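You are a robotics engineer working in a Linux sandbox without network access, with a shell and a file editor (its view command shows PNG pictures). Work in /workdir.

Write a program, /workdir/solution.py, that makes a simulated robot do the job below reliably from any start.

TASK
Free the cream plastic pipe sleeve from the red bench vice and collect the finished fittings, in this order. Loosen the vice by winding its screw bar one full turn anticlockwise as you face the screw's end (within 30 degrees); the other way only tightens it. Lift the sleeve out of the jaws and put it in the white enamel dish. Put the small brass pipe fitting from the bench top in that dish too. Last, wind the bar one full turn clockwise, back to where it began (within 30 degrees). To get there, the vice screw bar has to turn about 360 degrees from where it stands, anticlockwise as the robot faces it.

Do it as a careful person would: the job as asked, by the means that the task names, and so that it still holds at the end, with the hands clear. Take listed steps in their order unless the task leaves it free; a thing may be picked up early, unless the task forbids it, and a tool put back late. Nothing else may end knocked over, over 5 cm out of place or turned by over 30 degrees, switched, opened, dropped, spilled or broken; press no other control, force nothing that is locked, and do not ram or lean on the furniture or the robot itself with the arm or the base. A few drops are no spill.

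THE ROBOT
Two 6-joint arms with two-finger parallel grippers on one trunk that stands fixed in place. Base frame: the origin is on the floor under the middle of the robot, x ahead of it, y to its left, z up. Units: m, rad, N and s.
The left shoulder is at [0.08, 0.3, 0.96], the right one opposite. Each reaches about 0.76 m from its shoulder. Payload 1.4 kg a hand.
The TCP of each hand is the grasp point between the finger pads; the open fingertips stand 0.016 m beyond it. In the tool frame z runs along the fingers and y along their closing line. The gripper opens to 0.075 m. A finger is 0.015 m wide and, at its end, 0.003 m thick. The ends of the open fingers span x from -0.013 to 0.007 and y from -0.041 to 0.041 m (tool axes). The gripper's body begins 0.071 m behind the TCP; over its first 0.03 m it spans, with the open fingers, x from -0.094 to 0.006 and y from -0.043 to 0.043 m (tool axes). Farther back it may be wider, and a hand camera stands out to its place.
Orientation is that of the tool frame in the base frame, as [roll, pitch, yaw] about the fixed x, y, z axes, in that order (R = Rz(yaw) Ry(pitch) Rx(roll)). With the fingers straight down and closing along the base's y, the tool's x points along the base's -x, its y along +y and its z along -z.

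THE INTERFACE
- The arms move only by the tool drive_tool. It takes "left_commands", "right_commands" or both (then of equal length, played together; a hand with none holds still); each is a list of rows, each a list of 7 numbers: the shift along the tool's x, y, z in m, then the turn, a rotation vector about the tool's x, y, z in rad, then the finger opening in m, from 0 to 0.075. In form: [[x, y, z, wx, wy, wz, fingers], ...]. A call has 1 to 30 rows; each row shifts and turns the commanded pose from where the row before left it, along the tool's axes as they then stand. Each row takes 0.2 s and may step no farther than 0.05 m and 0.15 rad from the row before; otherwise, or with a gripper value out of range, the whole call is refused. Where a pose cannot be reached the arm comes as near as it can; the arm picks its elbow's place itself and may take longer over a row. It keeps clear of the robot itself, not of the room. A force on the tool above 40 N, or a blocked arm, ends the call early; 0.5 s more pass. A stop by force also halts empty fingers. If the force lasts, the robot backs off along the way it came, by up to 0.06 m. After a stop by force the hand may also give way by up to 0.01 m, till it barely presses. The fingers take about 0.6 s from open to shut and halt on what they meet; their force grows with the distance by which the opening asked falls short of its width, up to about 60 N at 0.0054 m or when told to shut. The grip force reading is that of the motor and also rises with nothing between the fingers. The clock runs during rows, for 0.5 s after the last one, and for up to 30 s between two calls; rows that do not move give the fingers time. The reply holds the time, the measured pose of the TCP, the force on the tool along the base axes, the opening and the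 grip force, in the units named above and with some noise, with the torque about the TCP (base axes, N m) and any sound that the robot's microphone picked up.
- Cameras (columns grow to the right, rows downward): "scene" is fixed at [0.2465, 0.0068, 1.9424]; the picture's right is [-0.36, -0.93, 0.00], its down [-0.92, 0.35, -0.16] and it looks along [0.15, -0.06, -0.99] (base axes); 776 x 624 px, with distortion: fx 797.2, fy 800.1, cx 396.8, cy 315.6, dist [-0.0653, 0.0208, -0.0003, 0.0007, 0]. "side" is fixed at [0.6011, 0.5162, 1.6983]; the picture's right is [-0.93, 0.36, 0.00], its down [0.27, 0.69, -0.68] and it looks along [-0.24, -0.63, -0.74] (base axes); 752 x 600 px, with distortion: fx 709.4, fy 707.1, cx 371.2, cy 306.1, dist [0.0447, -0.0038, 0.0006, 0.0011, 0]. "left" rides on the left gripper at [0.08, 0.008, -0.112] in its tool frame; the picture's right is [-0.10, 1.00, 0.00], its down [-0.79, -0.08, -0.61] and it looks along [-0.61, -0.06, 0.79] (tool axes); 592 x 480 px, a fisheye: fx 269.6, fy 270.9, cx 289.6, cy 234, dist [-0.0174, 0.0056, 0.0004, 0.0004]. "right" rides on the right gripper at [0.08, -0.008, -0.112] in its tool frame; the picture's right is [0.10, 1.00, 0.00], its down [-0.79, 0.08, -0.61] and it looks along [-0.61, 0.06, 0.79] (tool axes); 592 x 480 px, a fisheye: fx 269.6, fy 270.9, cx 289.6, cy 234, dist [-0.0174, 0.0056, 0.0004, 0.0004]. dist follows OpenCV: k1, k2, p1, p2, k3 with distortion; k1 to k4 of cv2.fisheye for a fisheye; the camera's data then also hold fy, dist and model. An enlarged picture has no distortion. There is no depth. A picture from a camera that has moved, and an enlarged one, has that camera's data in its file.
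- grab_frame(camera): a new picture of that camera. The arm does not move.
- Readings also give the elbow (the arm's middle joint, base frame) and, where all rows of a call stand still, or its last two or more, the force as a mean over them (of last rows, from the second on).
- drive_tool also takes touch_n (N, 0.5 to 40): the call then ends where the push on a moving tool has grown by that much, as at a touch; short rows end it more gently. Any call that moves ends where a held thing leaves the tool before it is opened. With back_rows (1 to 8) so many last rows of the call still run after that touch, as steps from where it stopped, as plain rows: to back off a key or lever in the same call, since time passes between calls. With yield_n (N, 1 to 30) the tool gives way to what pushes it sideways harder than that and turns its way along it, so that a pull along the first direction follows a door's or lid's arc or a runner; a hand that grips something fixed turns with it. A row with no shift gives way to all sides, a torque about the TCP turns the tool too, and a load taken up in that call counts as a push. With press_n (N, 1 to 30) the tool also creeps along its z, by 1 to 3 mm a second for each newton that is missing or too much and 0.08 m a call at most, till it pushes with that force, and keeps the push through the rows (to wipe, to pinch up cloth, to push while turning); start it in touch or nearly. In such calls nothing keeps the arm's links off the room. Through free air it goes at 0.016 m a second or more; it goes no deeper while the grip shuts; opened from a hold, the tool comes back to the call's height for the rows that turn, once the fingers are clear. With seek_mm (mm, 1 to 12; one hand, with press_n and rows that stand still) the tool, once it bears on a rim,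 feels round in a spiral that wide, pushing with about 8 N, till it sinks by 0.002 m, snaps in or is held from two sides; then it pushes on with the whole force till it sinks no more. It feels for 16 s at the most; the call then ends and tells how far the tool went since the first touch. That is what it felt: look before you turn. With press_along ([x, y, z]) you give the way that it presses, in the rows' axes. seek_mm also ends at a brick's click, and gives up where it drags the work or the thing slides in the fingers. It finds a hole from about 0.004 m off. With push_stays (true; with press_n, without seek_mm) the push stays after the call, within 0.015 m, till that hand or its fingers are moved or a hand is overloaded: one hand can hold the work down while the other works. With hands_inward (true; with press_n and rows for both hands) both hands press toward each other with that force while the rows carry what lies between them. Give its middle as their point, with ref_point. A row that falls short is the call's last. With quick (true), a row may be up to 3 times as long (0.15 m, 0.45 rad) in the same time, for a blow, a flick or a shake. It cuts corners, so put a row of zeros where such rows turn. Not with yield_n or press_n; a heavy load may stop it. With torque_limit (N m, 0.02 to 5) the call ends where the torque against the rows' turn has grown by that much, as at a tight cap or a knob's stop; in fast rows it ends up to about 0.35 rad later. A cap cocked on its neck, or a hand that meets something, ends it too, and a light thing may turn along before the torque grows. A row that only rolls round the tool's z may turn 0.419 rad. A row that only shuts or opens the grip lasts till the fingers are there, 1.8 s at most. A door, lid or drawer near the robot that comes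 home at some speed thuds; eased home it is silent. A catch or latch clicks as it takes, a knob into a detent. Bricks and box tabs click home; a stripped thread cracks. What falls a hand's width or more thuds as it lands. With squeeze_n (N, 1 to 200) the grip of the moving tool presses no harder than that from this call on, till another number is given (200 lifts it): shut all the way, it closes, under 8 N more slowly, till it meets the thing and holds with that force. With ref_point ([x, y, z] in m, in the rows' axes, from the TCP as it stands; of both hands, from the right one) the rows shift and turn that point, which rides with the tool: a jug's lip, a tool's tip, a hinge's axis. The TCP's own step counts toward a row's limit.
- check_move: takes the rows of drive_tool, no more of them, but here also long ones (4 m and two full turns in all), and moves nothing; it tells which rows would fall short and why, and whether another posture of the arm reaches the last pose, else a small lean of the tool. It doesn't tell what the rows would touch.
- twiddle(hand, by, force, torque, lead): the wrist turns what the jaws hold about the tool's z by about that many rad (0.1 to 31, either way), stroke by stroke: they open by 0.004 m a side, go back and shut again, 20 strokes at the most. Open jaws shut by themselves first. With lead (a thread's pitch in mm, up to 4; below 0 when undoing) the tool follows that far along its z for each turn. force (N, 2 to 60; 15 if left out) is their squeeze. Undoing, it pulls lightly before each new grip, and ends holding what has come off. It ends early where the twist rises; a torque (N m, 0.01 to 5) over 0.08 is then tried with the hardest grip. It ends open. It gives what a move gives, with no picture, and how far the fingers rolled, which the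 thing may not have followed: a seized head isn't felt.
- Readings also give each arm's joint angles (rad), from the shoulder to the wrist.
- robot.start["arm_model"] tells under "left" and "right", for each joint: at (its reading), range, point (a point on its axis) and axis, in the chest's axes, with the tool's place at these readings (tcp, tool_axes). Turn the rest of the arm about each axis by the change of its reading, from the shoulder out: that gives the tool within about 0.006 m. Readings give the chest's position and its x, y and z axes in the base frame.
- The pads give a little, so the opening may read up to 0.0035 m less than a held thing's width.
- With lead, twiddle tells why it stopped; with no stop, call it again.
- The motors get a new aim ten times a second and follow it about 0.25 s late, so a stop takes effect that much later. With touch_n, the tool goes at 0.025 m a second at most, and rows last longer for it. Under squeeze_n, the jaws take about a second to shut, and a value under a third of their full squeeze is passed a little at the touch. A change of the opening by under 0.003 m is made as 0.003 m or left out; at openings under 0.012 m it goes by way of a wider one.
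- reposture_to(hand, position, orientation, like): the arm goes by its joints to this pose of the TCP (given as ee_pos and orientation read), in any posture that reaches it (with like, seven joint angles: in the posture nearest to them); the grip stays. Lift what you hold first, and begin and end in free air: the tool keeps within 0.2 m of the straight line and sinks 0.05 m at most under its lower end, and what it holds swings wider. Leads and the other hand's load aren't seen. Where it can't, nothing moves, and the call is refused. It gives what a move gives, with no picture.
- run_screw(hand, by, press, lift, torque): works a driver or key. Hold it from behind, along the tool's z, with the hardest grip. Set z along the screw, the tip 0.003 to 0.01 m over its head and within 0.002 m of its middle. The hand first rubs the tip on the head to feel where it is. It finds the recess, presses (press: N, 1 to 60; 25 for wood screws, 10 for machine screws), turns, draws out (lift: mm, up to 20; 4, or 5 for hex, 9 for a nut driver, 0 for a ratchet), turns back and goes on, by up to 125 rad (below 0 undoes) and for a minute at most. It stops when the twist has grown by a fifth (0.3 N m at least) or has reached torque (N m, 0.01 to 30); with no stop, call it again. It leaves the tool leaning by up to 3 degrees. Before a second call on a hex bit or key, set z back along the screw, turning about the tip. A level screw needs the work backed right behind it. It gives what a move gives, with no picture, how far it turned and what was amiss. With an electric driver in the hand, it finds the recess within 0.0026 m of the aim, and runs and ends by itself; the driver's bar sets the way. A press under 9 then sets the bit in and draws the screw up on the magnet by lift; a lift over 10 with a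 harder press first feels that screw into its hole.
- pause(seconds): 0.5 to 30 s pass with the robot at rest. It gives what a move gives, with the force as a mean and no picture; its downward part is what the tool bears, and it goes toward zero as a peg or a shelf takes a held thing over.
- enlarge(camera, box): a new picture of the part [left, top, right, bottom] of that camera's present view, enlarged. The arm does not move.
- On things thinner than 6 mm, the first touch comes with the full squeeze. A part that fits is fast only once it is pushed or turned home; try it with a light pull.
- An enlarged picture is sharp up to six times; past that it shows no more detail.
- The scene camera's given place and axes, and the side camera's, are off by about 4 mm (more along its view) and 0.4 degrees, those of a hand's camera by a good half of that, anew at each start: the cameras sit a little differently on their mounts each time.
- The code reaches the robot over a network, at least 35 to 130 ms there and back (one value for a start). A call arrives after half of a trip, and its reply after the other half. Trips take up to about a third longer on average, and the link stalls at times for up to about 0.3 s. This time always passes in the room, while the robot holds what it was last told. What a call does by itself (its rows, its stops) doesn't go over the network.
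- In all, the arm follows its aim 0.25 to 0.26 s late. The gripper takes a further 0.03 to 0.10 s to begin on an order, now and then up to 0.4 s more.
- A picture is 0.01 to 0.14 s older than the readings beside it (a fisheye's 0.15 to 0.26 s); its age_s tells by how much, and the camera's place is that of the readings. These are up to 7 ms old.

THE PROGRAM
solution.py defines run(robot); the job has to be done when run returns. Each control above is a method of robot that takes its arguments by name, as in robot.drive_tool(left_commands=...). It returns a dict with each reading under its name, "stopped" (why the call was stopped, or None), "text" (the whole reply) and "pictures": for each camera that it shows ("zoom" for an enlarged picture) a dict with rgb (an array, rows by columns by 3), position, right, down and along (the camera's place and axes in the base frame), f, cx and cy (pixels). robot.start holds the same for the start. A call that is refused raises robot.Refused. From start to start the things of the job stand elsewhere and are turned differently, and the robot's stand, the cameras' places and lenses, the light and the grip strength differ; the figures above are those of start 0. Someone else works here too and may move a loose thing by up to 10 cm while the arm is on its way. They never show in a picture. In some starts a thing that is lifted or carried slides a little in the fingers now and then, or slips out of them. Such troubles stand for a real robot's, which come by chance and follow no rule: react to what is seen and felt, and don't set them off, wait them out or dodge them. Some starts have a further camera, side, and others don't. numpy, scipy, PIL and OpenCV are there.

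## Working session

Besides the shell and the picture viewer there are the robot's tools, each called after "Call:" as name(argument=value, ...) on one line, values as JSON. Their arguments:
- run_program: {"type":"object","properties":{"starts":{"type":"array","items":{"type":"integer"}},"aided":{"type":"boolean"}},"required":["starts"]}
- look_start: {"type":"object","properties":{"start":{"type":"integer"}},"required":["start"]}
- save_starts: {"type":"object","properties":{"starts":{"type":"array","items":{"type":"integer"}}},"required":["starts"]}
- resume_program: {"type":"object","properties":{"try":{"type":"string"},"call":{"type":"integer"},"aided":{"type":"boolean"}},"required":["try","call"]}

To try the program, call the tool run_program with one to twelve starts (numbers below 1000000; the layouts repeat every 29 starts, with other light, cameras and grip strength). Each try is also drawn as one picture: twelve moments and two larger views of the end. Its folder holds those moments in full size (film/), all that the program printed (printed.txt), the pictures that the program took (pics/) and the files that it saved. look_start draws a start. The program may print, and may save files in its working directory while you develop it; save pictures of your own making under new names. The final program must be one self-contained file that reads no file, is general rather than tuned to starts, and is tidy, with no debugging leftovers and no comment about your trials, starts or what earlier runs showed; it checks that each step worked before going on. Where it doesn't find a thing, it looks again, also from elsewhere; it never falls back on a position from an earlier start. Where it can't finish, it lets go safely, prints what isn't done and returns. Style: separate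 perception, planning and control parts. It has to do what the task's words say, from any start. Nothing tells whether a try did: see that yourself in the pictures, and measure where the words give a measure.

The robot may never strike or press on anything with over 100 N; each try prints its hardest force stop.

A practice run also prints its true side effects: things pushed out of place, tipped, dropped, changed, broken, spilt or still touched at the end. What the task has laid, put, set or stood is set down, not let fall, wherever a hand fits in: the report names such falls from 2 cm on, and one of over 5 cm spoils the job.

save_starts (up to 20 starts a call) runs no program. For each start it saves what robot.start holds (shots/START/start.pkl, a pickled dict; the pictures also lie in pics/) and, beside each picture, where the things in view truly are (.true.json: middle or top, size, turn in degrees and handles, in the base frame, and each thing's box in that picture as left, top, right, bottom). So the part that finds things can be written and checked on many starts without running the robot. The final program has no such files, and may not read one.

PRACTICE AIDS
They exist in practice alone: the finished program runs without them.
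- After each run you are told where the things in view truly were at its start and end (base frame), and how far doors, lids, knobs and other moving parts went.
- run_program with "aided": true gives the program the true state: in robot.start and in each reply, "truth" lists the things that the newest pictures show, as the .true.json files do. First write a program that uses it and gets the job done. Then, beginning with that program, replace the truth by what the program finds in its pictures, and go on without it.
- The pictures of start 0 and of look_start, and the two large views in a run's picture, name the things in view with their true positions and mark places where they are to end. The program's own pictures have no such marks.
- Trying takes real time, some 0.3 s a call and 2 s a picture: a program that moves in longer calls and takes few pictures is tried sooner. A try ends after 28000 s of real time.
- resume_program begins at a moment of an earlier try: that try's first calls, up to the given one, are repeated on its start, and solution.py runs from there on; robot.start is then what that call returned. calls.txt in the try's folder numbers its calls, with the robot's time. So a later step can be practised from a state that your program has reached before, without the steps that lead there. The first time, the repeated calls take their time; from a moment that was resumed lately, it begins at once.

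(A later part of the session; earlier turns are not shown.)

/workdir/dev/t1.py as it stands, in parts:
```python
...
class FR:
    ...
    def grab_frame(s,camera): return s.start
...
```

Call:
run_program(starts=[3049,3050,3052,3053,3054,3055,3056,3057,3058,3080])

```text
start 3049: the program ran to its end; ended at 272 s after 134 calls; force stops 0; side effects: none; picture: runs/042_start3049/film.png
truly, at the start (base frame, m): vice screw bar middle [0.354, -0.204, 0.937], turned to 2160.0 degrees (shut 0.0, open 200.0); pvc sleeve middle [0.445, -0.209, 1.027], turned -3.0 degrees; enamel dish middle [0.585, -0.045, 0.909], turned -88.0 degrees; brass nipple middle [0.639, 0.362, 0.905], turned -23.0 degrees; vice jaw middle [0.428, -0.208, 0.961], slid to 0.036 (shut 0.0, open 0.08); pipe coupling middle [0.575, 0.459, 0.909], turned -3.0 degrees; compressor switch middle [0.539, -0.538, 0.702], turned to -0.0 degrees (shut 0.0, open 44.0); pipe coupling middle [0.581, 0.518, 0.909], turned -3.0 degrees; light bulb middle [0.673, 0.251, 0.944], turned -3.0 degrees; water pump pliers middle [0.683, 0.33, 0.737], turned -3.0 degrees; compressor relief valve middle [0.536, -0.599, 0.694], slid to -0.0 (shut 0.0, open 0.003); pliers drawer middle [0.69, 0.33, 0.743], slid to 0.0 (shut 0.0, open 0.3); pipe coupling middle [0.589, 0.573, 0.909], turned -3.0 degrees; blown light bulb middle [0.713, 0.159, 0.944], turned -3.0 degrees; light bulb middle [0.763, 0.246, 0.944], turned -3.0 degrees; pipe welder switch middle [0.692, 0.56, 0.942], turned to -0.0 degrees (shut 0.0, open 44.0)
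truly, at the end (base frame, m): vice screw bar middle [0.354, -0.204, 0.937], turned to 2162.8 degrees (shut 0.0, open 200.0); pvc sleeve middle [0.604, -0.053, 0.913], turned 17.0 degrees; enamel dish middle [0.585, -0.045, 0.909], turned -88.0 degrees; brass nipple middle [0.56, -0.054, 0.908], turned -55.0 degrees; vice jaw middle [0.428, -0.208, 0.961], slid to 0.036 (shut 0.0, open 0.08); pipe coupling middle [0.575, 0.459, 0.909], turned -3.0 degrees; pipe coupling middle [0.581, 0.518, 0.909], turned -3.0 degrees; light bulb middle [0.673, 0.251, 0.944], turned -3.0 degrees
truly, parts that move: vice screw bar turns from 0 (shut) to 200 (open) degrees: 2160 at the start, 2160 to 2516.2 on the way, 2162.8 at the end; vice jaw slides from 0 (shut) to 80 (open) mm: 36 at the start, 36 to 41.9 on the way, 36 at the end; compressor switch turns from 0 (shut) to 44 (open) degrees: -0 at the start, -0 to -0 on the way, -0 at the end; compressor relief valve slides from 0 (shut) to 3 (open) mm: -0 at the start, -0 to -0 on the way, -0 at the end; pliers drawer slides from 0 (shut) to 300 (open) mm: 0 at the start, 0 to 0 on the way, 0 at the end; pipe welder switch turns from 0 (shut) to 44 (open) degrees: -0 at the start, -0 to -0 on the way, -0 at the end; bench grinder switch turns from -7 (shut) to 7 (open) degrees: -7 at the start, -7 to -7 on the way, -7 at the end; bench grinder wheels turns from 0 (shut) to 180 (open) degrees: 0 at the start, 0 to 0 on the way, 0 at the end
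Collecting the brass fitting: it is not seen where it was.

start 3050: the program ran to its end; ended at 233 s after 119 calls; force stops 0; side effects: none; picture: runs/042_start3050/film.png
truly, at the start (base frame, m): vice screw bar middle [0.394, -0.131, 0.944], turned to 2160.0 degrees (shut 0.0, open 200.0); pvc sleeve middle [0.486, -0.136, 1.034], turned -3.0 degrees; enamel dish middle [0.656, -0.002, 0.916], turned -173.0 degrees; brass nipple middle [0.566, 0.223, 0.912], turned 44.0 degrees; vice jaw middle [0.469, -0.135, 0.968], slid to 0.036 (shut 0.0, open 0.08); light bulb middle [0.664, 0.225, 0.951], turned -3.0 degrees; compressor switch middle [0.577, -0.466, 0.709], turned to -0.0 degrees (shut 0.0, open 44.0); pipe coupling middle [0.618, 0.531, 0.916], turned -3.0 degrees; compressor relief valve middle [0.574, -0.526, 0.701], slid to -0.0 (shut 0.0, open 0.003); blown light bulb middle [0.704, 0.133, 0.951], turned -3.0 degrees; water pump pliers middle [0.725, 0.401, 0.744], turned -3.0 degrees; pipe coupling middle [0.625, 0.59, 0.916], turned -3.0 degrees; light bulb middle [0.754, 0.22, 0.951], turned -3.0 degrees; pliers drawer middle [0.733, 0.401, 0.75], slid to 0.0 (shut 0.0, open 0.3); pipe coupling middle [0.633, 0.645, 0.916], turned -3.0 degrees
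truly, at the end (base frame, m): vice screw bar middle [0.394, -0.131, 0.944], turned to 2162.5 degrees (shut 0.0, open 200.0); pvc sleeve middle [0.656, -0.013, 0.925], turned -18.0 degrees; enamel dish middle [0.656, -0.001, 0.916], turned -174.0 degrees; brass nipple middle [0.633, 0.02, 0.915], turned 54.0 degrees; vice jaw middle [0.469, -0.135, 0.968], slid to 0.036 (shut 0.0, open 0.08); light bulb middle [0.664, 0.225, 0.951], turned -3.0 degrees
truly, parts that move: vice screw bar turns from 0 (shut) to 200 (open) degrees: 2160 at the start, 2160 to 2520.1 on the way, 2162.5 at the end; vice jaw slides from 0 (shut) to 80 (open) mm: 36 at the start, 36 to 42 on the way, 36 at the end; compressor switch turns from 0 (shut) to 44 (open) degrees: -0 at the start, -0 to -0 on the way, -0 at the end; compressor relief valve slides from 0 (shut) to 3 (open) mm: -0 at the start, -0 to -0 on the way, -0 at the end; pliers drawer slides from 0 (shut) to 300 (open) mm: 0 at the start, 0 to 0 on the way, 0 at the end; bench grinder switch turns from -7 (shut) to 7 (open) degrees: -7 at the start, -7 to -7 on the way, -7 at the end; bench grinder wheels turns from 0 (shut) to 180 (open) degrees: 0 at the start, 0 to 0 on the way, 0 at the end; lamp tester button slides from 0 (shut) to 3 (open) mm: -0 at the start, -0 to -0 on the way, -0 at the end

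start 3052: the program ran to its end; ended at 253 s after 125 calls; force stops 0; side effects: none; picture: runs/042_start3052/film.png
truly, at the start (base frame, m): vice screw bar middle [0.66, -0.093, 0.954], turned to 2160.0 degrees (shut 0.0, open 200.0); pvc sleeve middle [0.723, -0.026, 1.044], turned 47.0 degrees; enamel dish middle [0.673, 0.157, 0.926], turned 83.0 degrees; brass nipple middle [0.674, 0.34, 0.922], turned 156.0 degrees; pipe coupling middle [0.297, 0.505, 0.926], turned 47.0 degrees; pipe coupling middle [0.257, 0.547, 0.926], turned 47.0 degrees; water pump pliers middle [0.466, 0.503, 0.754], turned 47.0 degrees; tape measure middle [0.553, 0.42, 0.78], turned 47.0 degrees; pliers drawer middle [0.471, 0.509, 0.76], slid to 0.0 (shut 0.0, open 0.3); pipe coupling middle [0.22, 0.589, 0.926], turned 47.0 degrees; light bulb middle [0.643, 0.43, 0.961], turned 47.0 degrees; pipe welder switch middle [0.296, 0.659, 0.959], turned to -0.0 degrees (shut 0.0, open 44.0); vice jaw middle [0.711, -0.039, 0.978], slid to 0.036 (shut 0.0, open 0.08)
truly, at the end (base frame, m): vice screw bar middle [0.66, -0.093, 0.954], turned to 2162.7 degrees (shut 0.0, open 200.0); pvc sleeve middle [0.696, 0.164, 0.929], turned 25.0 degrees; enamel dish middle [0.673, 0.157, 0.926], turned 83.0 degrees; brass nipple middle [0.655, 0.148, 0.925], turned 131.0 degrees; pipe coupling middle [0.297, 0.505, 0.926], turned 47.0 degrees; pipe coupling middle [0.257, 0.547, 0.926], turned 47.0 degrees; pipe coupling middle [0.22, 0.589, 0.926], turned 47.0 degrees; pipe welder switch middle [0.296, 0.659, 0.959], turned to -0.0 degrees (shut 0.0, open 44.0); light bulb middle [0.643, 0.43, 0.961], turned 47.0 degrees; cross screwdriver middle [0.077,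 0.674, 0.923], turned 127.0 degrees
truly, parts that move: vice screw bar turns from 0 (shut) to 200 (open) degrees: 2160 at the start, 2160 to 2526 on the way, 2162.7 at the end; pliers drawer slides from 0 (shut) to 300 (open) mm: 0 at the start, 0 to 0 on the way, 0 at the end; pipe welder switch turns from 0 (shut) to 44 (open) degrees: -0 at the start, -0 to -0 on the way, -0 at the end; vice jaw slides from 0 (shut) to 80 (open) mm: 36 at the start, 36 to 42.1 on the way, 36 at the end; compressor switch turns from 0 (shut) to 44 (open) degrees: -0 at the start, -0 to -0 on the way, -0 at the end; bench grinder switch turns from -7 (shut) to 7 (open) degrees: -7 at the start, -7 to -7 on the way, -7 at the end; bench grinder wheels turns from 0 (shut) to 180 (open) degrees: 0 at the start, 0 to 0 on the way, 0 at the end; lamp tester button slides from 0 (shut) to 3 (open) mm: -0 at the start, -0 to -0 on the way, -0 at the end

start 3053: the program ran to its end; ended at 254 s after 127 calls; force stops 0; side effects: none; picture: runs/042_start3053/film.png
truly, at the start (base frame, m): vice screw bar middle [0.415, 0.116, 0.95], turned to 2160.0 degrees (shut 0.0, open 200.0); pvc sleeve middle [0.484, 0.176, 1.041], turned 41.0 degrees; enamel dish middle [0.609, 0.408, 0.923], turned -71.0 degrees; brass nipple middle [0.429, 0.602, 0.918], turned 153.0 degrees; light bulb middle [0.477, 0.661, 0.957], turned 41.0 degrees; pipe coupling middle [0.114, 0.747, 0.922], turned 41.0 degrees; vice jaw middle [0.471, 0.165, 0.974], slid to 0.036 (shut 0.0, open 0.08); blown light bulb middle [0.57, 0.622, 0.957], turned 41.0 degrees; pipe coupling middle [0.078, 0.794, 0.922], turned 41.0 degrees; pliers drawer middle [0.287, 0.734, 0.757], slid to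 0.0 (shut 0.0, open 0.3); light bulb middle [0.545, 0.72, 0.957], turned 41.0 degrees
truly, at the end (base frame, m): vice screw bar middle [0.415, 0.116, 0.95], turned to 2157.9 degrees (shut 0.0, open 200.0); pvc sleeve middle [0.629, 0.416, 0.926], turned 42.0 degrees; enamel dish middle [0.609, 0.408, 0.923], turned -71.0 degrees; brass nipple middle [0.594, 0.403, 0.922], turned 109.0 degrees; vice jaw middle [0.471, 0.165, 0.974], slid to 0.036 (shut 0.0, open 0.08); light bulb middle [0.477, 0.661, 0.957], turned 41.0 degrees
truly, parts that move: vice screw bar turns from 0 (shut) to 200 (open) degrees: 2160 at the start, 2157.9 to 2519.8 on the way, 2157.9 at the end; vice jaw slides from 0 (shut) to 80 (open) mm: 36 at the start, 36 to 42 on the way, 36 at the end; pliers drawer slides from 0 (shut) to 300 (open) mm: 0 at the start, 0 to 0 on the way, 0 at the end; compressor switch turns from 0 (shut) to 44 (open) degrees: -0 at the start, -0 to -0 on the way, -0 at the end; bench grinder switch turns from -7 (shut) to 7 (open) degrees: -7 at the start, -7 to -7 on the way, -7 at the end; bench grinder wheels turns from 0 (shut) to 180 (open) degrees: 0 at the start, 0 to 0 on the way, 0 at the end; lamp tester button slides from 0 (shut) to 3 (open) mm: -0 at the start, -0 to -0 on the way, -0 at the end; third bottom right small parts cabinet drawer slides from 0 (shut) to 125 (open) mm: 0 at the start, 0 to 0 on the way, 0 at the end

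start 3054: the program ran to its end; ended at 247 s after 121 calls; force stops 0; side effects: none; picture: runs/042_start3054/film.png
truly, at the start (base frame, m): vice screw bar middle [0.392, -0.154, 0.939], turned to 2160.0 degrees (shut 0.0, open 200.0); pvc sleeve middle [0.484, -0.149, 1.029], turned 3.0 degrees; enamel dish middle [0.618, 0.098, 0.911], turned -24.0 degrees; brass nipple middle [0.513, 0.423, 0.907], turned -91.0 degrees; pipe coupling middle [0.541, 0.529, 0.911], turned 3.0 degrees; light bulb middle [0.66, 0.34, 0.946], turned 3.0 degrees; vice jaw middle [0.467, -0.15, 0.963], slid to 0.036 (shut 0.0, open 0.08); compressor switch middle [0.612, -0.467, 0.704], turned to -0.0 degrees (shut 0.0, open 44.0); pipe coupling middle [0.541, 0.588, 0.911], turned 3.0 degrees; blown light bulb middle [0.71, 0.253, 0.946], turned 3.0 degrees; compressor relief valve middle [0.615, -0.527, 0.696], slid to -0.0 (shut 0.0, open 0.003); pliers drawer middle [0.669, 0.413, 0.745], slid to 0.0 (shut 0.0, open 0.3); pliers middle [0.656, 0.504, 0.739], turned 3.0 degrees; light bulb middle [0.75, 0.345, 0.946], turned 3.0 degrees; pipe coupling middle [0.542, 0.643, 0.911], turned 3.0 degrees; pipe welder switch middle [0.646, 0.642, 0.944], turned to -0.0 degrees (shut 0.0, open 44.0)
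truly, at the end (base frame, m): vice screw bar middle [0.392, -0.154, 0.939], turned to 2161.3 degrees (shut 0.0, open 200.0); pvc sleeve middle [0.635, 0.093, 0.914], turned -76.0 degrees; enamel dish middle [0.618, 0.098, 0.911], turned -24.0 degrees; brass nipple middle [0.587, 0.096, 0.911], turned -91.0 degrees; vice jaw middle [0.467, -0.15, 0.963], slid to 0.036 (shut 0.0, open 0.08); pipe coupling middle [0.541, 0.529, 0.911], turned 3.0 degrees; light bulb middle [0.66, 0.34, 0.946], turned 3.0 degrees; pipe coupling middle [0.541, 0.588, 0.911], turned 3.0 degrees
truly, parts that move: vice screw bar turns from 0 (shut) to 200 (open) degrees: 2160 at the start, 2160 to 2515.9 on the way, 2161.3 at the end; vice jaw slides from 0 (shut) to 80 (open) mm: 36 at the start, 36 to 41.9 on the way, 36 at the end; compressor switch turns from 0 (shut) to 44 (open) degrees: -0 at the start, -0 to -0 on the way, -0 at the end; compressor relief valve slides from 0 (shut) to 3 (open) mm: -0 at the start, -0 to -0 on the way, -0 at the end; pliers drawer slides from 0 (shut) to 300 (open) mm: 0 at the start, 0 to 0 on the way, 0 at the end; pipe welder switch turns from 0 (shut) to 44 (open) degrees: -0 at the start, -0 to -0 on the way, -0 at the end; bench grinder switch turns from -7 (shut) to 7 (open) degrees: -7 at the start, -7 to -7 on the way, -7 at the end; lamp tester button slides from 0 (shut) to 3 (open) mm: -0 at the start, -0 to -0 on the way, -0 at the end

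start 3055: the program ran to its end; ended at 292 s after 142 calls; force stops 0; side effects: none; picture: runs/042_start3055/film.png
truly, at the start (base frame, m): vice screw bar middle [0.382, -0.236, 0.953], turned to 2160.0 degrees (shut 0.0, open 200.0); pvc sleeve middle [0.473, -0.246, 1.043], turned -6.0 degrees; enamel dish middle [0.627, -0.095, 0.925], turned -27.0 degrees; brass nipple middle [0.629, 0.167, 0.92], turned 72.0 degrees; vice jaw middle [0.456, -0.244, 0.977], slid to 0.036 (shut 0.0, open 0.08); pipe coupling middle [0.64, 0.414, 0.925], turned -6.0 degrees; compressor switch middle [0.547, -0.58, 0.718], turned to -0.0 degrees (shut 0.0, open 44.0); pipe coupling middle [0.649, 0.472, 0.925], turned -6.0 degrees; compressor relief valve middle [0.541, -0.64, 0.709], slid to -0.0 (shut 0.0, open 0.003); pipe coupling middle [0.66, 0.526, 0.925], turned -6.0 degrees; water pump pliers middle [0.74, 0.279, 0.753], turned -6.0 degrees; pliers middle [0.75, 0.371, 0.753], turned -6.0 degrees; pliers drawer middle [0.748, 0.278, 0.759], slid to 0.0 (shut 0.0, open 0.3); pipe welder switch middle [0.762, 0.508, 0.958], turned to -0.0 degrees (shut 0.0, open 44.0)
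truly, at the end (base frame, m): vice screw bar middle [0.382, -0.236, 0.953], turned to 2162.9 degrees (shut 0.0, open 200.0); pvc sleeve middle [0.647, -0.099, 0.928], turned 27.0 degrees; enamel dish middle [0.626, -0.096, 0.925], turned -26.0 degrees; brass nipple middle [0.601, -0.098, 0.924], turned 70.0 degrees; vice jaw middle [0.456, -0.244, 0.977], slid to 0.036 (shut 0.0, open 0.08); pipe coupling middle [0.64, 0.414, 0.925], turned -6.0 degrees
truly, parts that move: vice screw bar turns from 0 (shut) to 200 (open) degrees: 2160 at the start, 2160 to 2517.1 on the way, 2162.9 at the end; vice jaw slides from 0 (shut) to 80 (open) mm: 36 at the start, 36 to 42 on the way, 36 at the end; compressor switch turns from 0 (shut) to 44 (open) degrees: -0 at the start, -0 to -0 on the way, -0 at the end; compressor relief valve slides from 0 (shut) to 3 (open) mm: -0 at the start, -0 to -0 on the way, -0 at the end; pliers drawer slides from 0 (shut) to 300 (open) mm: 0 at the start, 0 to 0 on the way, 0 at the end; pipe welder switch turns from 0 (shut) to 44 (open) degrees: -0 at the start, -0 to -0 on the way, -0 at the end; bench grinder switch turns from -7 (shut) to 7 (open) degrees: -7 at the start, -7 to -7 on the way, -7 at the end; bench grinder wheels turns from 0 (shut) to 180 (open) degrees: 0 at the start, 0 to 0 on the way, 0 at the end
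Collecting the brass fitting: it is not in the fingers.

start 3056: the program ran to its end; ended at 243 s after 124 calls; force stops 0; side effects: none; picture: runs/042_start3056/film.png
truly, at the start (base frame, m): vice screw bar middle [0.362, 0.165, 0.944], turned to 2160.0 degrees (shut 0.0, open 200.0); pvc sleeve middle [0.421, 0.235, 1.034], turned 50.0 degrees; enamel dish middle [0.404, 0.518, 0.916], turned 141.0 degrees; brass nipple middle [0.156, 0.619, 0.911], turned -131.0 degrees; light bulb middle [0.318, 0.685, 0.951], turned 50.0 degrees; blown light bulb middle [0.415, 0.661, 0.951], turned 50.0 degrees; vice jaw middle [0.41, 0.222, 0.968], slid to 0.036 (shut 0.0, open 0.08); light bulb middle [0.376, 0.753, 0.951], turned 50.0 degrees; pipe coupling middle [-0.03, 0.745, 0.916], turned 50.0 degrees; pliers drawer middle [0.143, 0.757, 0.75], slid to 0.0 (shut 0.0, open 0.3)
truly, at the end (base frame, m): vice screw bar middle [0.362, 0.165, 0.944], turned to 2158.5 degrees (shut 0.0, open 200.0); pvc sleeve middle [0.419, 0.529, 0.919], turned 90.0 degrees; enamel dish middle [0.404, 0.518, 0.916], turned 141.0 degrees; brass nipple middle [0.371, 0.512, 0.915], turned 102.0 degrees; vice jaw middle [0.41, 0.222, 0.968], slid to 0.036 (shut 0.0, open 0.08); light bulb middle [0.318, 0.685, 0.951], turned 50.0 degrees; blown light bulb middle [0.415, 0.661, 0.951], turned 50.0 degrees
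truly, parts that move: vice screw bar turns from 0 (shut) to 200 (open) degrees: 2160 at the start, 2158.5 to 2522 on the way, 2158.5 at the end; vice jaw slides from 0 (shut) to 80 (open) mm: 36 at the start, 36 to 42 on the way, 36 at the end; pliers drawer slides from 0 (shut) to 300 (open) mm: 0 at the start, 0 to 0 on the way, 0 at the end; compressor switch turns from 0 (shut) to 44 (open) degrees: -0 at the start, -0 to -0 on the way, -0 at the end; bench grinder switch turns from -7 (shut) to 7 (open) degrees: -7 at the start, -7 to -7 on the way, -7 at the end; bench grinder wheels turns from 0 (shut) to 180 (open) degrees: 0 at the start, 0 to 0 on the way, 0 at the end; lamp tester button slides from 0 (shut) to 3 (open) mm: -0 at the start, -0 to -0 on the way, -0 at the end; third bottom right small parts cabinet drawer slides from 0 (shut) to 125 (open) mm: 0 at the start, 0 to 0 on the way, 0 at the end

start 3057: the program ran to its end; ended at 233 s after 147 calls; force stops 0; side effects: pipe elbow was pushed out of place; picture: runs/042_start3057/film.png
truly, at the start (base frame, m): vice screw bar middle [0.398, -0.175, 0.947], turned to 2160.0 degrees (shut 0.0, open 200.0); pvc sleeve middle [0.489, -0.181, 1.037], turned -4.0 degrees; enamel dish middle [0.605, 0.015, 0.919], turned 69.0 degrees; brass nipple middle [0.605, 0.196, 0.914], turned 50.0 degrees; vice jaw middle [0.472, -0.18, 0.971], slid to 0.036 (shut 0.0, open 0.08); pipe coupling middle [0.627, 0.486, 0.919], turned -4.0 degrees; compressor switch middle [0.579, -0.511, 0.712], turned to -0.0 degrees (shut 0.0, open 44.0); light bulb middle [0.723, 0.291, 0.954], turned -4.0 degrees; pipe coupling middle [0.634, 0.544, 0.919], turned -4.0 degrees; water pump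 pliers middle [0.733, 0.355, 0.747], turned -4.0 degrees; compressor relief valve middle [0.575, -0.572, 0.703], slid to -0.0 (shut 0.0, open 0.003); pliers drawer middle [0.741, 0.355, 0.753], slid to 0.0 (shut 0.0, open 0.3); blown light bulb middle [0.762, 0.198, 0.954], turned -4.0 degrees; pipe coupling middle [0.642, 0.599, 0.919], turned -4.0 degrees; light bulb middle [0.813, 0.285, 0.954], turned -4.0 degrees
truly, at the end (base frame, m): vice screw bar middle [0.392, -0.175, 0.947], turned to 2517.9 degrees (shut 0.0, open 200.0); pvc sleeve middle [0.624, 0.012, 0.922], turned 60.0 degrees; enamel dish middle [0.605, 0.015, 0.919], turned 69.0 degrees; brass nipple middle [0.826, 0.595, 0.318], turned -163.0 degrees; vice jaw middle [0.466, -0.179, 0.971], slid to 0.042 (shut 0.0, open 0.08)
truly, parts that move: vice screw bar turns from 0 (shut) to 200 (open) degrees: 2160 at the start, 2160 to 2517.9 on the way, 2517.9 at the end; vice jaw slides from 0 (shut) to 80 (open) mm: 36 at the start, 36 to 42 on the way, 42 at the end; compressor switch turns from 0 (shut) to 44 (open) degrees: -0 at the start, -0 to -0 on the way, -0 at the end; compressor relief valve slides from 0 (shut) to 3 (open) mm: -0 at the start, -0 to -0 on the way, -0 at the end; pliers drawer slides from 0 (shut) to 300 (open) mm: 0 at the start, 0 to 0 on the way, 0 at the end; bench grinder switch turns from -7 (shut) to 7 (open) degrees: -7 at the start, -7 to -7 on the way, -7 at the end; bench grinder wheels turns from 0 (shut) to 180 (open) degrees: 0 at the start, 0 to 0 on the way, 0 at the end; lamp tester button slides from 0 (shut) to 3 (open) mm: -0 at the start, -0 to -0 on the way, -0 at the end
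Collecting the brass fitting: it is not seen where it was.
Collecting the brass fitting: it is not in the fingers.
Not done: put the brass fitting in the dish, wind the bar back, take the hands clear (the brass fitting is not seen).

start 3058: the program ran to its end; ended at 265 s after 139 calls; force stops 0; side effects: none; picture: runs/042_start3058/film.png
truly, at the start (base frame, m): vice screw bar middle [0.394, -0.104, 0.939], turned to 2160.0 degrees (shut 0.0, open 200.0); pvc sleeve middle [0.486, -0.096, 1.029], turned 5.0 degrees; enamel dish middle [0.569, 0.113, 0.911], turned 85.0 degrees; brass nipple middle [0.548, 0.389, 0.906], turned 64.0 degrees; vice jaw middle [0.469, -0.098, 0.963], slid to 0.036 (shut 0.0, open 0.08); light bulb middle [0.649, 0.371, 0.946], turned 5.0 degrees; pipe coupling middle [0.521, 0.584, 0.911], turned 5.0 degrees; compressor switch middle [0.624, -0.409, 0.704], turned to -0.0 degrees (shut 0.0, open 44.0); blown light bulb middle [0.702, 0.285, 0.946], turned 5.0 degrees; water pump pliers middle [0.646, 0.47, 0.739], turned 5.0 degrees; pliers drawer middle [0.653, 0.471, 0.745], slid to 0.0 (shut 0.0, open 0.3); compressor relief valve middle [0.63, -0.47, 0.695], slid to -0.0 (shut 0.0, open 0.003); light bulb middle [0.738, 0.379, 0.946], turned 5.0 degrees; pipe coupling middle [0.519, 0.642, 0.911], turned 5.0 degrees; pliers middle [0.637, 0.563, 0.739], turned 5.0 degrees; pipe coupling middle [0.519, 0.698, 0.911], turned 5.0 degrees
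truly, at the end (base frame, m): vice screw bar middle [0.394, -0.104, 0.939], turned to 2164.9 degrees (shut 0.0, open 200.0); pvc sleeve middle [0.585, 0.111, 0.914], turned -82.0 degrees; enamel dish middle [0.567, 0.114, 0.911], turned 84.0 degrees; brass nipple middle [0.542, 0.108, 0.911], turned 94.0 degrees; vice jaw middle [0.469, -0.098, 0.963], slid to 0.0361 (shut 0.0, open 0.08); light bulb middle [0.649, 0.371, 0.946], turned 5.0 degrees; pipe coupling middle [0.521, 0.584, 0.911], turned 5.0 degrees
truly, parts that move: vice screw bar turns from 0 (shut) to 200 (open) degrees: 2160 at the start, 2160 to 2525.4 on the way, 2164.9 at the end; vice jaw slides from 0 (shut) to 80 (open) mm: 36 at the start, 36 to 42.1 on the way, 36.1 at the end; compressor switch turns from 0 (shut) to 44 (open) degrees: -0 at the start, -0 to -0 on the way, -0 at the end; pliers drawer slides from 0 (shut) to 300 (open) mm: 0 at the start, 0 to 0 on the way, 0 at the end; compressor relief valve slides from 0 (shut) to 3 (open) mm: -0 at the start, -0 to -0 on the way, -0 at the end; bench grinder switch turns from -7 (shut) to 7 (open) degrees: -7 at the start, -7 to -7 on the way, -7 at the end; bench grinder wheels turns from 0 (shut) to 180 (open) degrees: 0 at the start, 0 to 0 on the way, 0 at the end; lamp tester button slides from 0 (shut) to 3 (open) mm: -0 at the start, -0 to -0 on the way, -0 at the end
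Collecting the brass fitting: it is not seen where it was.

start 3080: the program ran to its end; ended at 239 s after 126 calls; force stops 0; side effects: none; picture: runs/042_start3080/film.png
truly, at the start (base frame, m): vice screw bar middle [0.521, -0.141, 0.953], turned to 2160.0 degrees (shut 0.0, open 200.0); pvc sleeve middle [0.612, -0.134, 1.043], turned 4.0 degrees; enamel dish middle [0.682, 0.021, 0.925], turned -18.0 degrees; brass nipple middle [0.681, 0.283, 0.921], turned 106.0 degrees; vice jaw middle [0.595, -0.136, 0.977], slid to 0.036 (shut 0.0, open 0.08); pipe coupling middle [0.657, 0.545, 0.925], turned 4.0 degrees; light bulb middle [0.785, 0.292, 0.96], turned 4.0 degrees; pipe coupling middle [0.656, 0.603, 0.925], turned 4.0 degrees; compressor switch middle [0.746, -0.45, 0.718], turned to -0.0 degrees (shut 0.0, open 44.0); pliers drawer middle [0.788, 0.431, 0.759], slid to 0.0 (shut 0.0, open 0.3); compressor relief valve middle [0.75, -0.51, 0.71], slid to -0.0 (shut 0.0, open 0.003); pipe coupling middle [0.657, 0.659, 0.925], turned 4.0 degrees; pliers middle [0.773, 0.522, 0.753], turned 4.0 degrees
truly, at the end (base frame, m): vice screw bar middle [0.521, -0.141, 0.953], turned to 2159.7 degrees (shut 0.0, open 200.0); pvc sleeve middle [0.668, 0.002, 0.934], turned 19.0 degrees; enamel dish middle [0.682, 0.022, 0.925], turned -19.0 degrees; brass nipple middle [0.669, 0.036, 0.925], turned -32.0 degrees; vice jaw middle [0.595, -0.136, 0.977], slid to 0.036 (shut 0.0, open 0.08)
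truly, parts that move: vice screw bar turns from 0 (shut) to 200 (open) degrees: 2160 at the start, 2159.7 to 2520.3 on the way, 2159.7 at the end; vice jaw slides from 0 (shut) to 80 (open) mm: 36 at the start, 36 to 42 on the way, 36 at the end; compressor switch turns from 0 (shut) to 44 (open) degrees: -0 at the start, -0 to -0 on the way, -0 at the end; pliers drawer slides from 0 (shut) to 300 (open) mm: 0 at the start, 0 to 0 on the way, 0 at the end; compressor relief valve slides from 0 (shut) to 3 (open) mm: -0 at the start, -0 to -0 on the way, -0 at the end; bench grinder switch turns from -7 (shut) to 7 (open) degrees: -7 at the start, -7 to -7 on the way, -7 at the end; bench grinder wheels turns from 0 (shut) to 180 (open) degrees: 0 at the start, 0 to 0 on the way, 0 at the end; pipe welder switch turns from 0 (shut) to 44 (open) degrees: -0 at the start, -0 to -0 on the way, -0 at the end
```

View /workdir/runs/041_start3048/film.png

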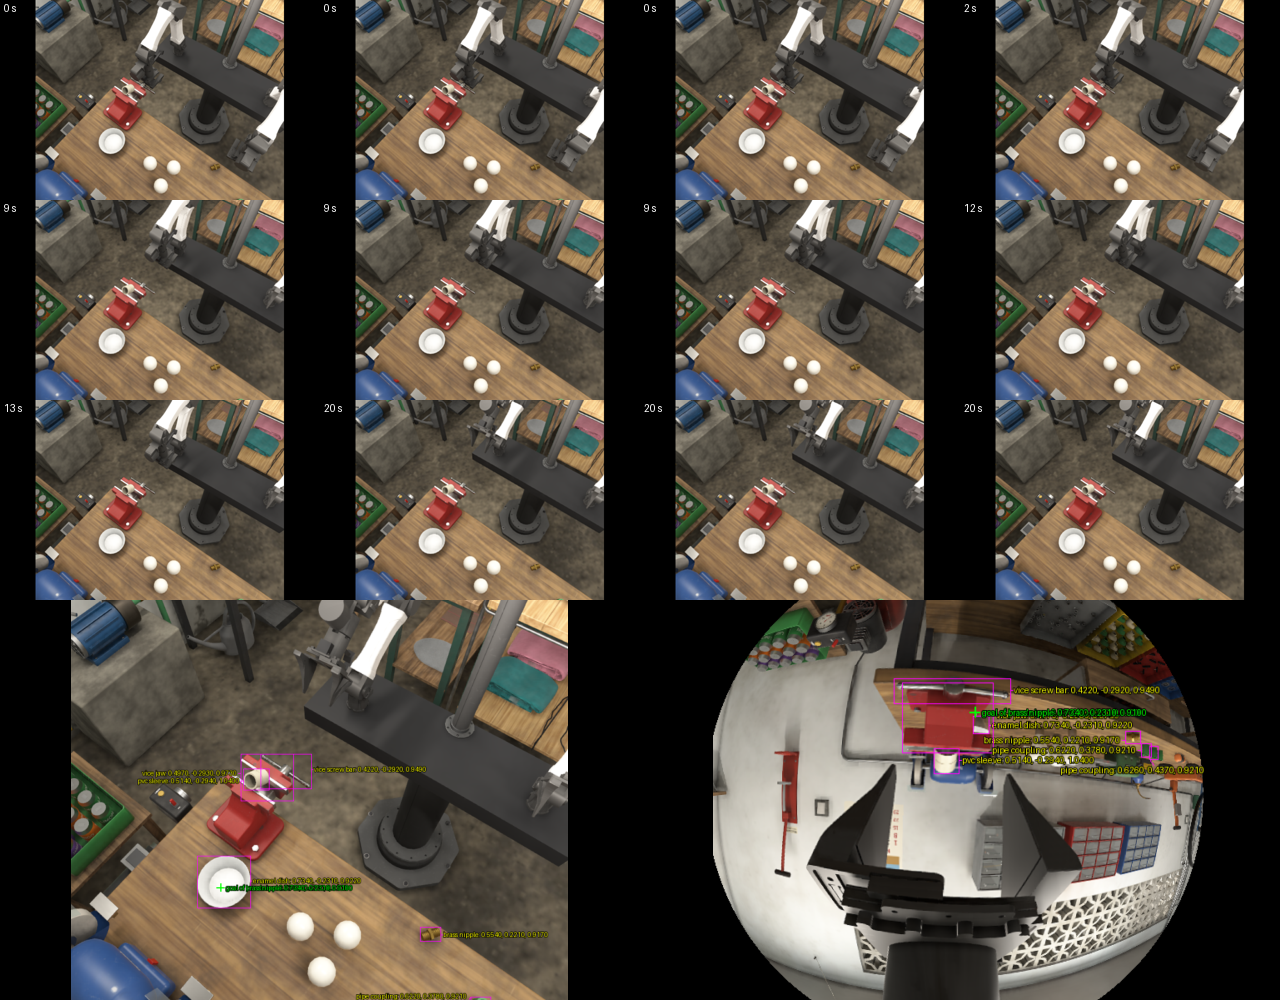

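View /workdir/runs/042_start3057/film.png

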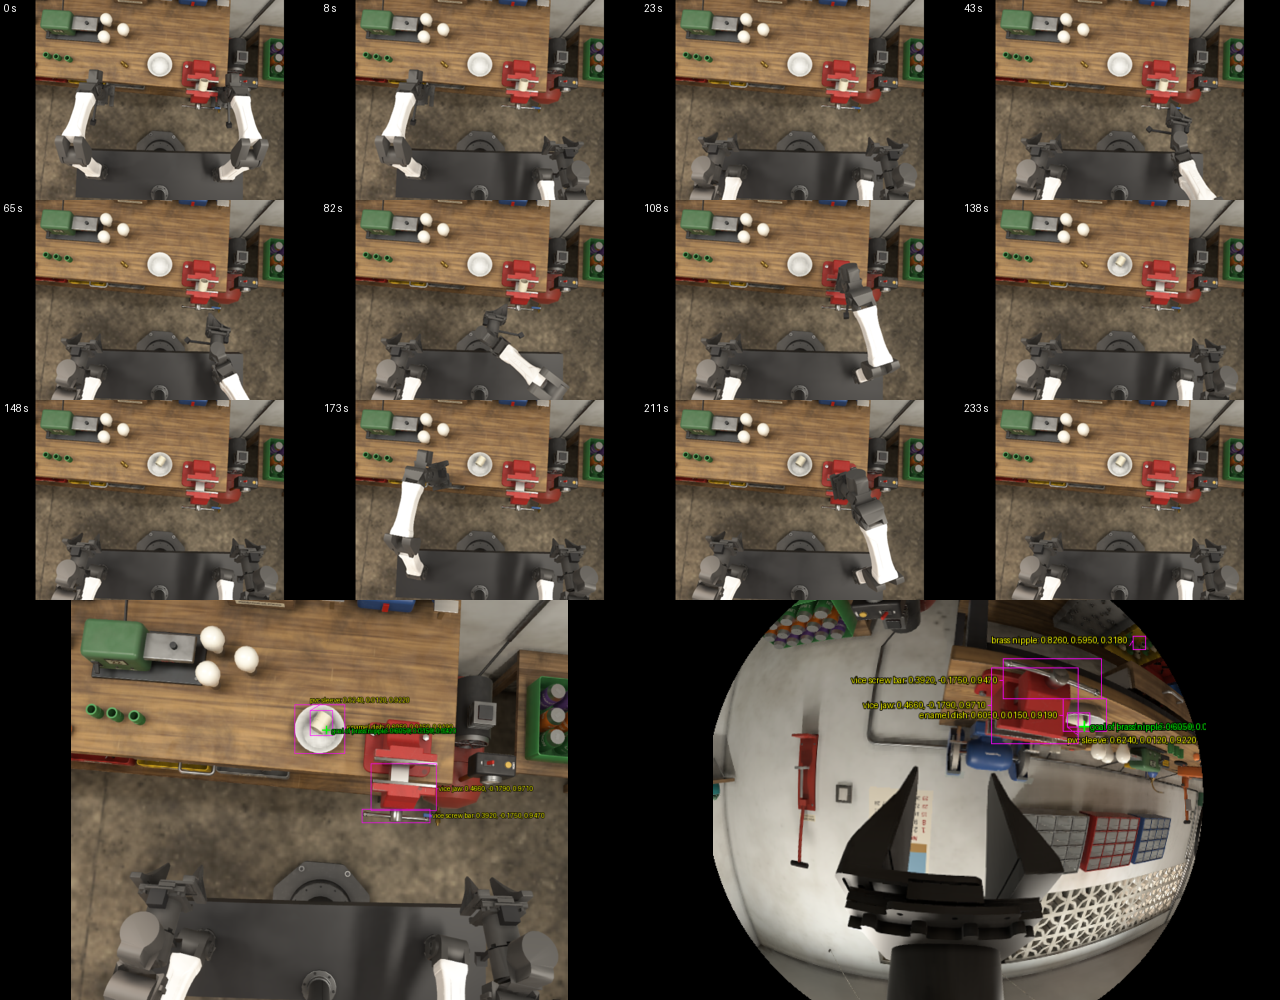

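```bash
cd /workdir && cat runs/041_start3048/calls.txt | tr '\n' ';' | cut -c1-900; echo; ls runs/041_start3048/pics | grep png | tr '\n' ' '; echo; sed -n 68,106p runs/042_start3057/calls.txt | tr '\n' ';' | cut -c1-1800; echo; ls runs/042_start3057/pics | grep png | tr '\n' ' ' | cut -c400-900
```

```text
1 0.1 s grab_frame;2 2.3 s enlarge;3 2.5 s grab_frame;4 2.6 s enlarge;5 2.8 s enlarge;6 7.0 s drive_tool;7 9.4 s drive_tool;8 9.5 s grab_frame;9 11.7 s enlarge;10 11.8 s grab_frame;11 12.0 s enlarge;12 12.1 s enlarge;13 12.6 s grab_frame;14 12.7 s grab_frame;15 14.9 s drive_tool;16 19.7 s drive_tool;

000_left.png 000_right.png 000_scene.png 000_side.png 001_scene.png 002_zoom.png 003_scene.png 004_zoom.png 005_zoom.png 009_scene.png 010_zoom.png 011_scene.png 012_zoom.png 013_zoom.png 014_scene.png 015_side.png 
68 137.8 s grab_frame;69 138.0 s enlarge;70 138.6 s enlarge;71 139.1 s grab_frame;72 139.2 s enlarge;73 139.9 s enlarge;74 147.8 s drive_tool;75 152.1 s drive_tool;76 152.2 s grab_frame;77 153.1 s drive_tool;78 154.7 s drive_tool;79 156.5 s drive_tool;80 160.8 s drive_tool;81 160.9 s grab_frame;82 161.0 s enlarge;83 161.6 s enlarge;84 168.3 s drive_tool;85 172.9 s drive_tool;86 173.0 s grab_frame;87 175.4 s drive_tool;88 175.5 s grab_frame;89 177.8 s drive_tool;90 180.0 s drive_tool;91 181.8 s drive_tool;92 184.6 s drive_tool;93 190.4 s drive_tool;94 192.0 s drive_tool;95 194.0 s drive_tool;96 195.7 s drive_tool;97 197.5 s drive_tool;98 201.9 s drive_tool;99 202.0 s grab_frame;100 202.2 s enlarge;101 202.7 s enlarge;102 203.2 s enlarge;103 203.6 s enlarge;104 204.1 s enlarge;105 204.5 s enlarge;106 204.9 s enlarge;

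oom.png 087_zoom.png 088_scene.png 089_zoom.png 090_zoom.png 094_left.png 100_scene.png 101_zoom.png 102_zoom.png 106_left.png 108_left.png 121_scene.png 122_zoom.png 123_zoom.png 124_zoom.png 125_zoom.png 126_zoom.png 127_zoom.png 128_zoom.png 129_side.png 130_zoom.png 131_zoom.png 132_zoom.png 133_zoom.png 134_zoom.png 135_zoom.png 137_scene.png 138_zoom.png 139_zoom.png 140_zoom.png 141_zoom.png 142_zoom.png 143_zoom.png 144_side.png 145_zoom.png 146_zoom.png 147_zoom.png 148_zoom.png 149_zoom
```

```bash
cd /workdir && cat > solution.py <<'E'
import numpy as np
def run(robot):
    s=robot.start
    print(' | '.join(l for l in s['text'].split('\n') if not l.startswith('chest') and 'torque' not in l and 'allow' not in l)[:900])
    for cam in ('left','side','scene'):
        r=robot.grab_frame(camera=cam)
        print(cam,[(t['centre'],t['yaw'],t['tilt']) for t in r.get('truth',[]) if 'nipple' in t['name']])
E
python3 - <<'E'
from PIL import Image
d='/workdir/runs/041_start3048/'
im=Image.new('RGB',(1500,500))
a=Image.open(d+'pics/014_scene.png').convert('RGB'); im.paste(a.crop((276,0,776,500)),(0,0))
a=Image.open(d+'pics/015_side.png').convert('RGB'); a.thumbnail((620,500)); im.paste(a,(500,0))
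a=Image.open('/workdir/runs/042_start3057/pics/108_left.png').convert('RGB'); im.paste(a.crop((106,0,486,480)),(1120,0))
im.save('/tmp/m3048.png')
E
```

```text
(no output)
```

Call:
resume_program(try="041_start3048", call=15, aided=true)

```text
start 3048: the program ran to its end; ended at 15 s after 3 calls; force stops 0; side effects: vice screw is still touched; picture: runs/043_start3048/film.png
truly, at the start (base frame, m): vice screw bar middle [0.422, -0.292, 0.949], turned to 2160.0 degrees (shut 0.0, open 200.0); pvc sleeve middle [0.514, -0.294, 1.04], turned -1.0 degrees; enamel dish middle [0.734, -0.231, 0.922], turned -55.0 degrees; brass nipple middle [0.554, 0.221, 0.917], turned 143.0 degrees; vice jaw middle [0.497, -0.293, 0.973], slid to 0.036 (shut 0.0, open 0.08); pipe coupling middle [0.622, 0.378, 0.921], turned -1.0 degrees; pipe coupling middle [0.626, 0.437, 0.921], turned -1.0 degrees; pipe coupling middle [0.632, 0.492, 0.921], turned -1.0 degrees; pliers middle [0.735, 0.345, 0.749], turned -1.0 degrees; water pump pliers middle [0.734, 0.252, 0.749], turned -1.0 degrees; light bulb middle [0.673, 0.074, 0.956], turned -1.0 degrees; pliers drawer middle [0.741, 0.253, 0.756], slid to 0.0 (shut 0.0, open 0.3); pipe welder switch middle [0.735, 0.483, 0.954], turned to -0.0 degrees (shut 0.0, open 44.0); cross screwdriver middle [0.599, 0.655, 0.919], turned 79.0 degrees; light bulb middle [0.763, 0.072, 0.956], turned -1.0 degrees
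truly, at the end (base frame, m): vice screw bar middle [0.422, -0.292, 0.949], turned to 2160.0 degrees (shut 0.0, open 200.0); pvc sleeve middle [0.514, -0.294, 1.04], turned -1.0 degrees; enamel dish middle [0.734, -0.231, 0.922], turned -55.0 degrees; brass nipple middle [0.554, 0.221, 0.917], turned 143.0 degrees; vice jaw middle [0.497, -0.293, 0.973], slid to 0.036 (shut 0.0, open 0.08); pipe coupling middle [0.622, 0.378, 0.921], turned -1.0 degrees; pipe coupling middle [0.626, 0.437, 0.921], turned -1.0 degrees
truly, parts that move: vice screw bar turns from 0 (shut) to 200 (open) degrees: 2160 at the start, 2160 to 2160 on the way, 2160 at the end; vice jaw slides from 0 (shut) to 80 (open) mm: 36 at the start, 36 to 36 on the way, 36 at the end; pliers drawer slides from 0 (shut) to 300 (open) mm: 0 at the start, 0 to 0 on the way, 0 at the end; pipe welder switch turns from 0 (shut) to 44 (open) degrees: -0 at the start, -0 to -0 on the way, -0 at the end
clock: 14.9 | left_ee_pos: [0.259, 0.3005, 1.1002] | left_orientation: [3.14, 0.995, 3.14] | left_ft_force: [-0.4, 0.3, 0.1] | left_width: 0.0749 | left_finger_force: 0.2 | left_joint angles: [-0.002, -0.897, 0.0, 2.105, 0.939, 1.571, -0.002] | left_elbow: [-0.126, 0.2999, 1.125] | right_ee_pos: [0.2151, -0.2822, 0.8787] | right_orientation: [3.068, -0.407, -3.093] | right_ft_force: [1.8, -0.4, 0.8] | right_width: 0.0749 | right_finger_force: 0.0 | right_joint angles: [0.042, 0.223, 0.0, 2.155, 1.169, 1.501, -0.007] | right_elbow: [0.139, -0.297, 1.2169] | the right forearm leant on something, up to 49 N | stops so far: 1 | stopped in row 6 (right hand): the arm was blocked (forearm on something outside); the commanded pose is now the measured one
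left [([0.554, 0.221, 0.917], 143.0, 0)]
side [([0.554, 0.221, 0.917], 143.0, 0)]
scene [([0.554, 0.221, 0.917], 143.0, 0)]
```

Call:
resume_program(try="042_start3057", call=92, aided=true)

```text
start 3057: the program ran to its end; ended at 185 s after 3 calls; force stops 0; side effects: brass nipple is still touched; picture: runs/044_start3057/film.png
truly, at the start (base frame, m): vice screw bar middle [0.398, -0.175, 0.947], turned to 2160.0 degrees (shut 0.0, open 200.0); pvc sleeve middle [0.489, -0.181, 1.037], turned -4.0 degrees; enamel dish middle [0.605, 0.015, 0.919], turned 69.0 degrees; brass nipple middle [0.605, 0.196, 0.914], turned 50.0 degrees; vice jaw middle [0.472, -0.18, 0.971], slid to 0.036 (shut 0.0, open 0.08); pipe coupling middle [0.627, 0.486, 0.919], turned -4.0 degrees; compressor switch middle [0.579, -0.511, 0.712], turned to -0.0 degrees (shut 0.0, open 44.0); light bulb middle [0.723, 0.291, 0.954], turned -4.0 degrees; pipe coupling middle [0.634, 0.544, 0.919], turned -4.0 degrees; water pump pliers middle [0.733, 0.355, 0.747], turned -4.0 degrees; compressor relief valve middle [0.575, -0.572, 0.703], slid to -0.0 (shut 0.0, open 0.003); pliers drawer middle [0.741, 0.355, 0.753], slid to 0.0 (shut 0.0, open 0.3); blown light bulb middle [0.762, 0.198, 0.954], turned -4.0 degrees; pipe coupling middle [0.642, 0.599, 0.919], turned -4.0 degrees; light bulb middle [0.813, 0.285, 0.954], turned -4.0 degrees
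truly, at the end (base frame, m): vice screw bar middle [0.392, -0.175, 0.947], turned to 2517.9 degrees (shut 0.0, open 200.0); pvc sleeve middle [0.624, 0.012, 0.922], turned 60.0 degrees; enamel dish middle [0.605, 0.015, 0.919], turned 69.0 degrees; brass nipple middle [0.523, 0.185, 0.987], turned 7.0 degrees; light bulb middle [0.723, 0.291, 0.954], turned -4.0 degrees; blown light bulb middle [0.762, 0.198, 0.954], turned -4.0 degrees; vice jaw middle [0.466, -0.179, 0.971], slid to 0.042 (shut 0.0, open 0.08); light bulb middle [0.813, 0.285, 0.954], turned -4.0 degrees; pipe coupling middle [0.627, 0.486, 0.919], turned -4.0 degrees; water pump pliers middle [0.733, 0.355, 0.747], turned -4.0 degrees; pliers drawer middle [0.741, 0.355, 0.753], slid to 0.0 (shut 0.0, open 0.3); pipe coupling middle [0.634, 0.544, 0.919], turned -4.0 degrees; pliers middle [0.739, 0.447, 0.747], turned -4.0 degrees; pipe coupling middle [0.642, 0.599, 0.919], turned -4.0 degrees
truly, parts that move: vice screw bar turns from 0 (shut) to 200 (open) degrees: 2160 at the start, 2160 to 2517.9 on the way, 2517.9 at the end; vice jaw slides from 0 (shut) to 80 (open) mm: 36 at the start, 36 to 42 on the way, 42 at the end; compressor switch turns from 0 (shut) to 44 (open) degrees: -0 at the start, -0 to -0 on the way, -0 at the end; compressor relief valve slides from 0 (shut) to 3 (open) mm: -0 at the start, -0 to -0 on the way, -0 at the end; pliers drawer slides from 0 (shut) to 300 (open) mm: 0 at the start, 0 to 0 on the way, 0 at the end; bench grinder switch turns from -7 (shut) to 7 (open) degrees: -7 at the start, -7 to -7 on the way, -7 at the end; bench grinder wheels turns from 0 (shut) to 180 (open) degrees: 0 at the start, 0 to 0 on the way, 0 at the end; pipe welder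 switch turns from 0 (shut) to 44 (open) degrees: -0 at the start, -0 to -0 on the way, -0 at the end
clock: 184.6 | left_ee_pos: [0.5226, 0.1848, 0.9902] | left_orientation: [3.072, 0.532, 1.704] | left_ft_force: [-6.1, 0.1, -2.7] | left_width: 0.0394 | left_finger_force: 31.5 | left_joint angles: [0.157, 0.695, 0.0, 0.857, 1.349, 1.087, -1.201] | left_elbow: [0.2471, 0.2701, 1.163] | right_ee_pos: [0.2515, -0.3166, 1.1107] | right_orientation: [-3.07, 1.031, -3.086] | right_ft_force: [0.9, 1.7, 1.9] | right_width: 0.0484 | right_finger_force: 0.0 | right_joint angles: [-0.159, -0.929, 0.0, 2.084, 0.956, 1.459, -0.11] | right_elbow: [-0.1289, -0.2702, 1.118]
left [([0.523, 0.185, 0.987], 7.0, 165)]
side [([0.523, 0.185, 0.987], 7.0, 165)]
scene [([0.523, 0.185, 0.987], 7.0, 165)]
```

Call:
resume_program(try="042_start3057", call=93, aided=true)

```text
start 3057: the program ran to its end; ended at 191 s after 3 calls; force stops 0; side effects: pipe elbow was pushed out of place; picture: runs/045_start3057/film.png
truly, at the start (base frame, m): vice screw bar middle [0.398, -0.175, 0.947], turned to 2160.0 degrees (shut 0.0, open 200.0); pvc sleeve middle [0.489, -0.181, 1.037], turned -4.0 degrees; enamel dish middle [0.605, 0.015, 0.919], turned 69.0 degrees; brass nipple middle [0.605, 0.196, 0.914], turned 50.0 degrees; vice jaw middle [0.472, -0.18, 0.971], slid to 0.036 (shut 0.0, open 0.08); pipe coupling middle [0.627, 0.486, 0.919], turned -4.0 degrees; compressor switch middle [0.579, -0.511, 0.712], turned to -0.0 degrees (shut 0.0, open 44.0); light bulb middle [0.723, 0.291, 0.954], turned -4.0 degrees; pipe coupling middle [0.634, 0.544, 0.919], turned -4.0 degrees; water pump pliers middle [0.733, 0.355, 0.747], turned -4.0 degrees; compressor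 relief valve middle [0.575, -0.572, 0.703], slid to -0.0 (shut 0.0, open 0.003); pliers drawer middle [0.741, 0.355, 0.753], slid to 0.0 (shut 0.0, open 0.3); blown light bulb middle [0.762, 0.198, 0.954], turned -4.0 degrees; pipe coupling middle [0.642, 0.599, 0.919], turned -4.0 degrees; light bulb middle [0.813, 0.285, 0.954], turned -4.0 degrees
truly, at the end (base frame, m): vice screw bar middle [0.392, -0.175, 0.947], turned to 2517.9 degrees (shut 0.0, open 200.0); pvc sleeve middle [0.624, 0.012, 0.922], turned 60.0 degrees; enamel dish middle [0.605, 0.015, 0.919], turned 69.0 degrees; brass nipple middle [0.617, 0.354, 0.421], turned 36.0 degrees; vice jaw middle [0.466, -0.179, 0.971], slid to 0.042 (shut 0.0, open 0.08); blown light bulb middle [0.762, 0.198, 0.954], turned -4.0 degrees; light bulb middle [0.723, 0.291, 0.954], turned -4.0 degrees; light bulb middle [0.813, 0.285, 0.954], turned -4.0 degrees; water pump pliers middle [0.733, 0.355, 0.747], turned -4.0 degrees; bench grinder switch middle [0.936, -0.148, 0.929], turned to -7.0 degrees (shut -7.0, open 7.0); pliers drawer middle [0.741, 0.355, 0.753], slid to 0.0 (shut 0.0, open 0.3)
truly, parts that move: vice screw bar turns from 0 (shut) to 200 (open) degrees: 2160 at the start, 2160 to 2517.9 on the way, 2517.9 at the end; vice jaw slides from 0 (shut) to 80 (open) mm: 36 at the start, 36 to 42 on the way, 42 at the end; compressor switch turns from 0 (shut) to 44 (open) degrees: -0 at the start, -0 to -0 on the way, -0 at the end; compressor relief valve slides from 0 (shut) to 3 (open) mm: -0 at the start, -0 to -0 on the way, -0 at the end; pliers drawer slides from 0 (shut) to 300 (open) mm: 0 at the start, 0 to 0 on the way, 0 at the end; bench grinder switch turns from -7 (shut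) to 7 (open) degrees: -7 at the start, -7 to -7 on the way, -7 at the end
clock: 190.4 | left_ee_pos: [0.5707, 0.0391, 0.9883] | left_orientation: [-3.128, 0.66, 2.651] | left_ft_force: [10.1, -4.3, 4.2] | left_width: 0.0136 | left_finger_force: 0.1 | left_joint angles: [0.466, 0.857, 0.0, 0.663, 0.963, 1.543, -0.019] | left_elbow: [0.2561, 0.2011, 1.133] | right_ee_pos: [0.2516, -0.3166, 1.1107] | right_orientation: [-3.07, 1.031, -3.086] | right_ft_force: [0.1, 0.4, 0.3] | right_width: 0.0484 | right_finger_force: 0.0 | right_joint angles: [-0.157, -0.929, 0.0, 2.084, 0.956, 1.459, -0.11] | right_elbow: [-0.1289, -0.2702, 1.118] | stopped in row 16 (left hand): the held thing left the tool; the commanded pose is now the measured one
left [([0.425, 0.14, 0.051], 38.0, 36)]
side [([0.486, 0.209, 0.213], 41.0, 4)]
scene [([0.586, 0.32, 0.397], -126.0, 106)]
```

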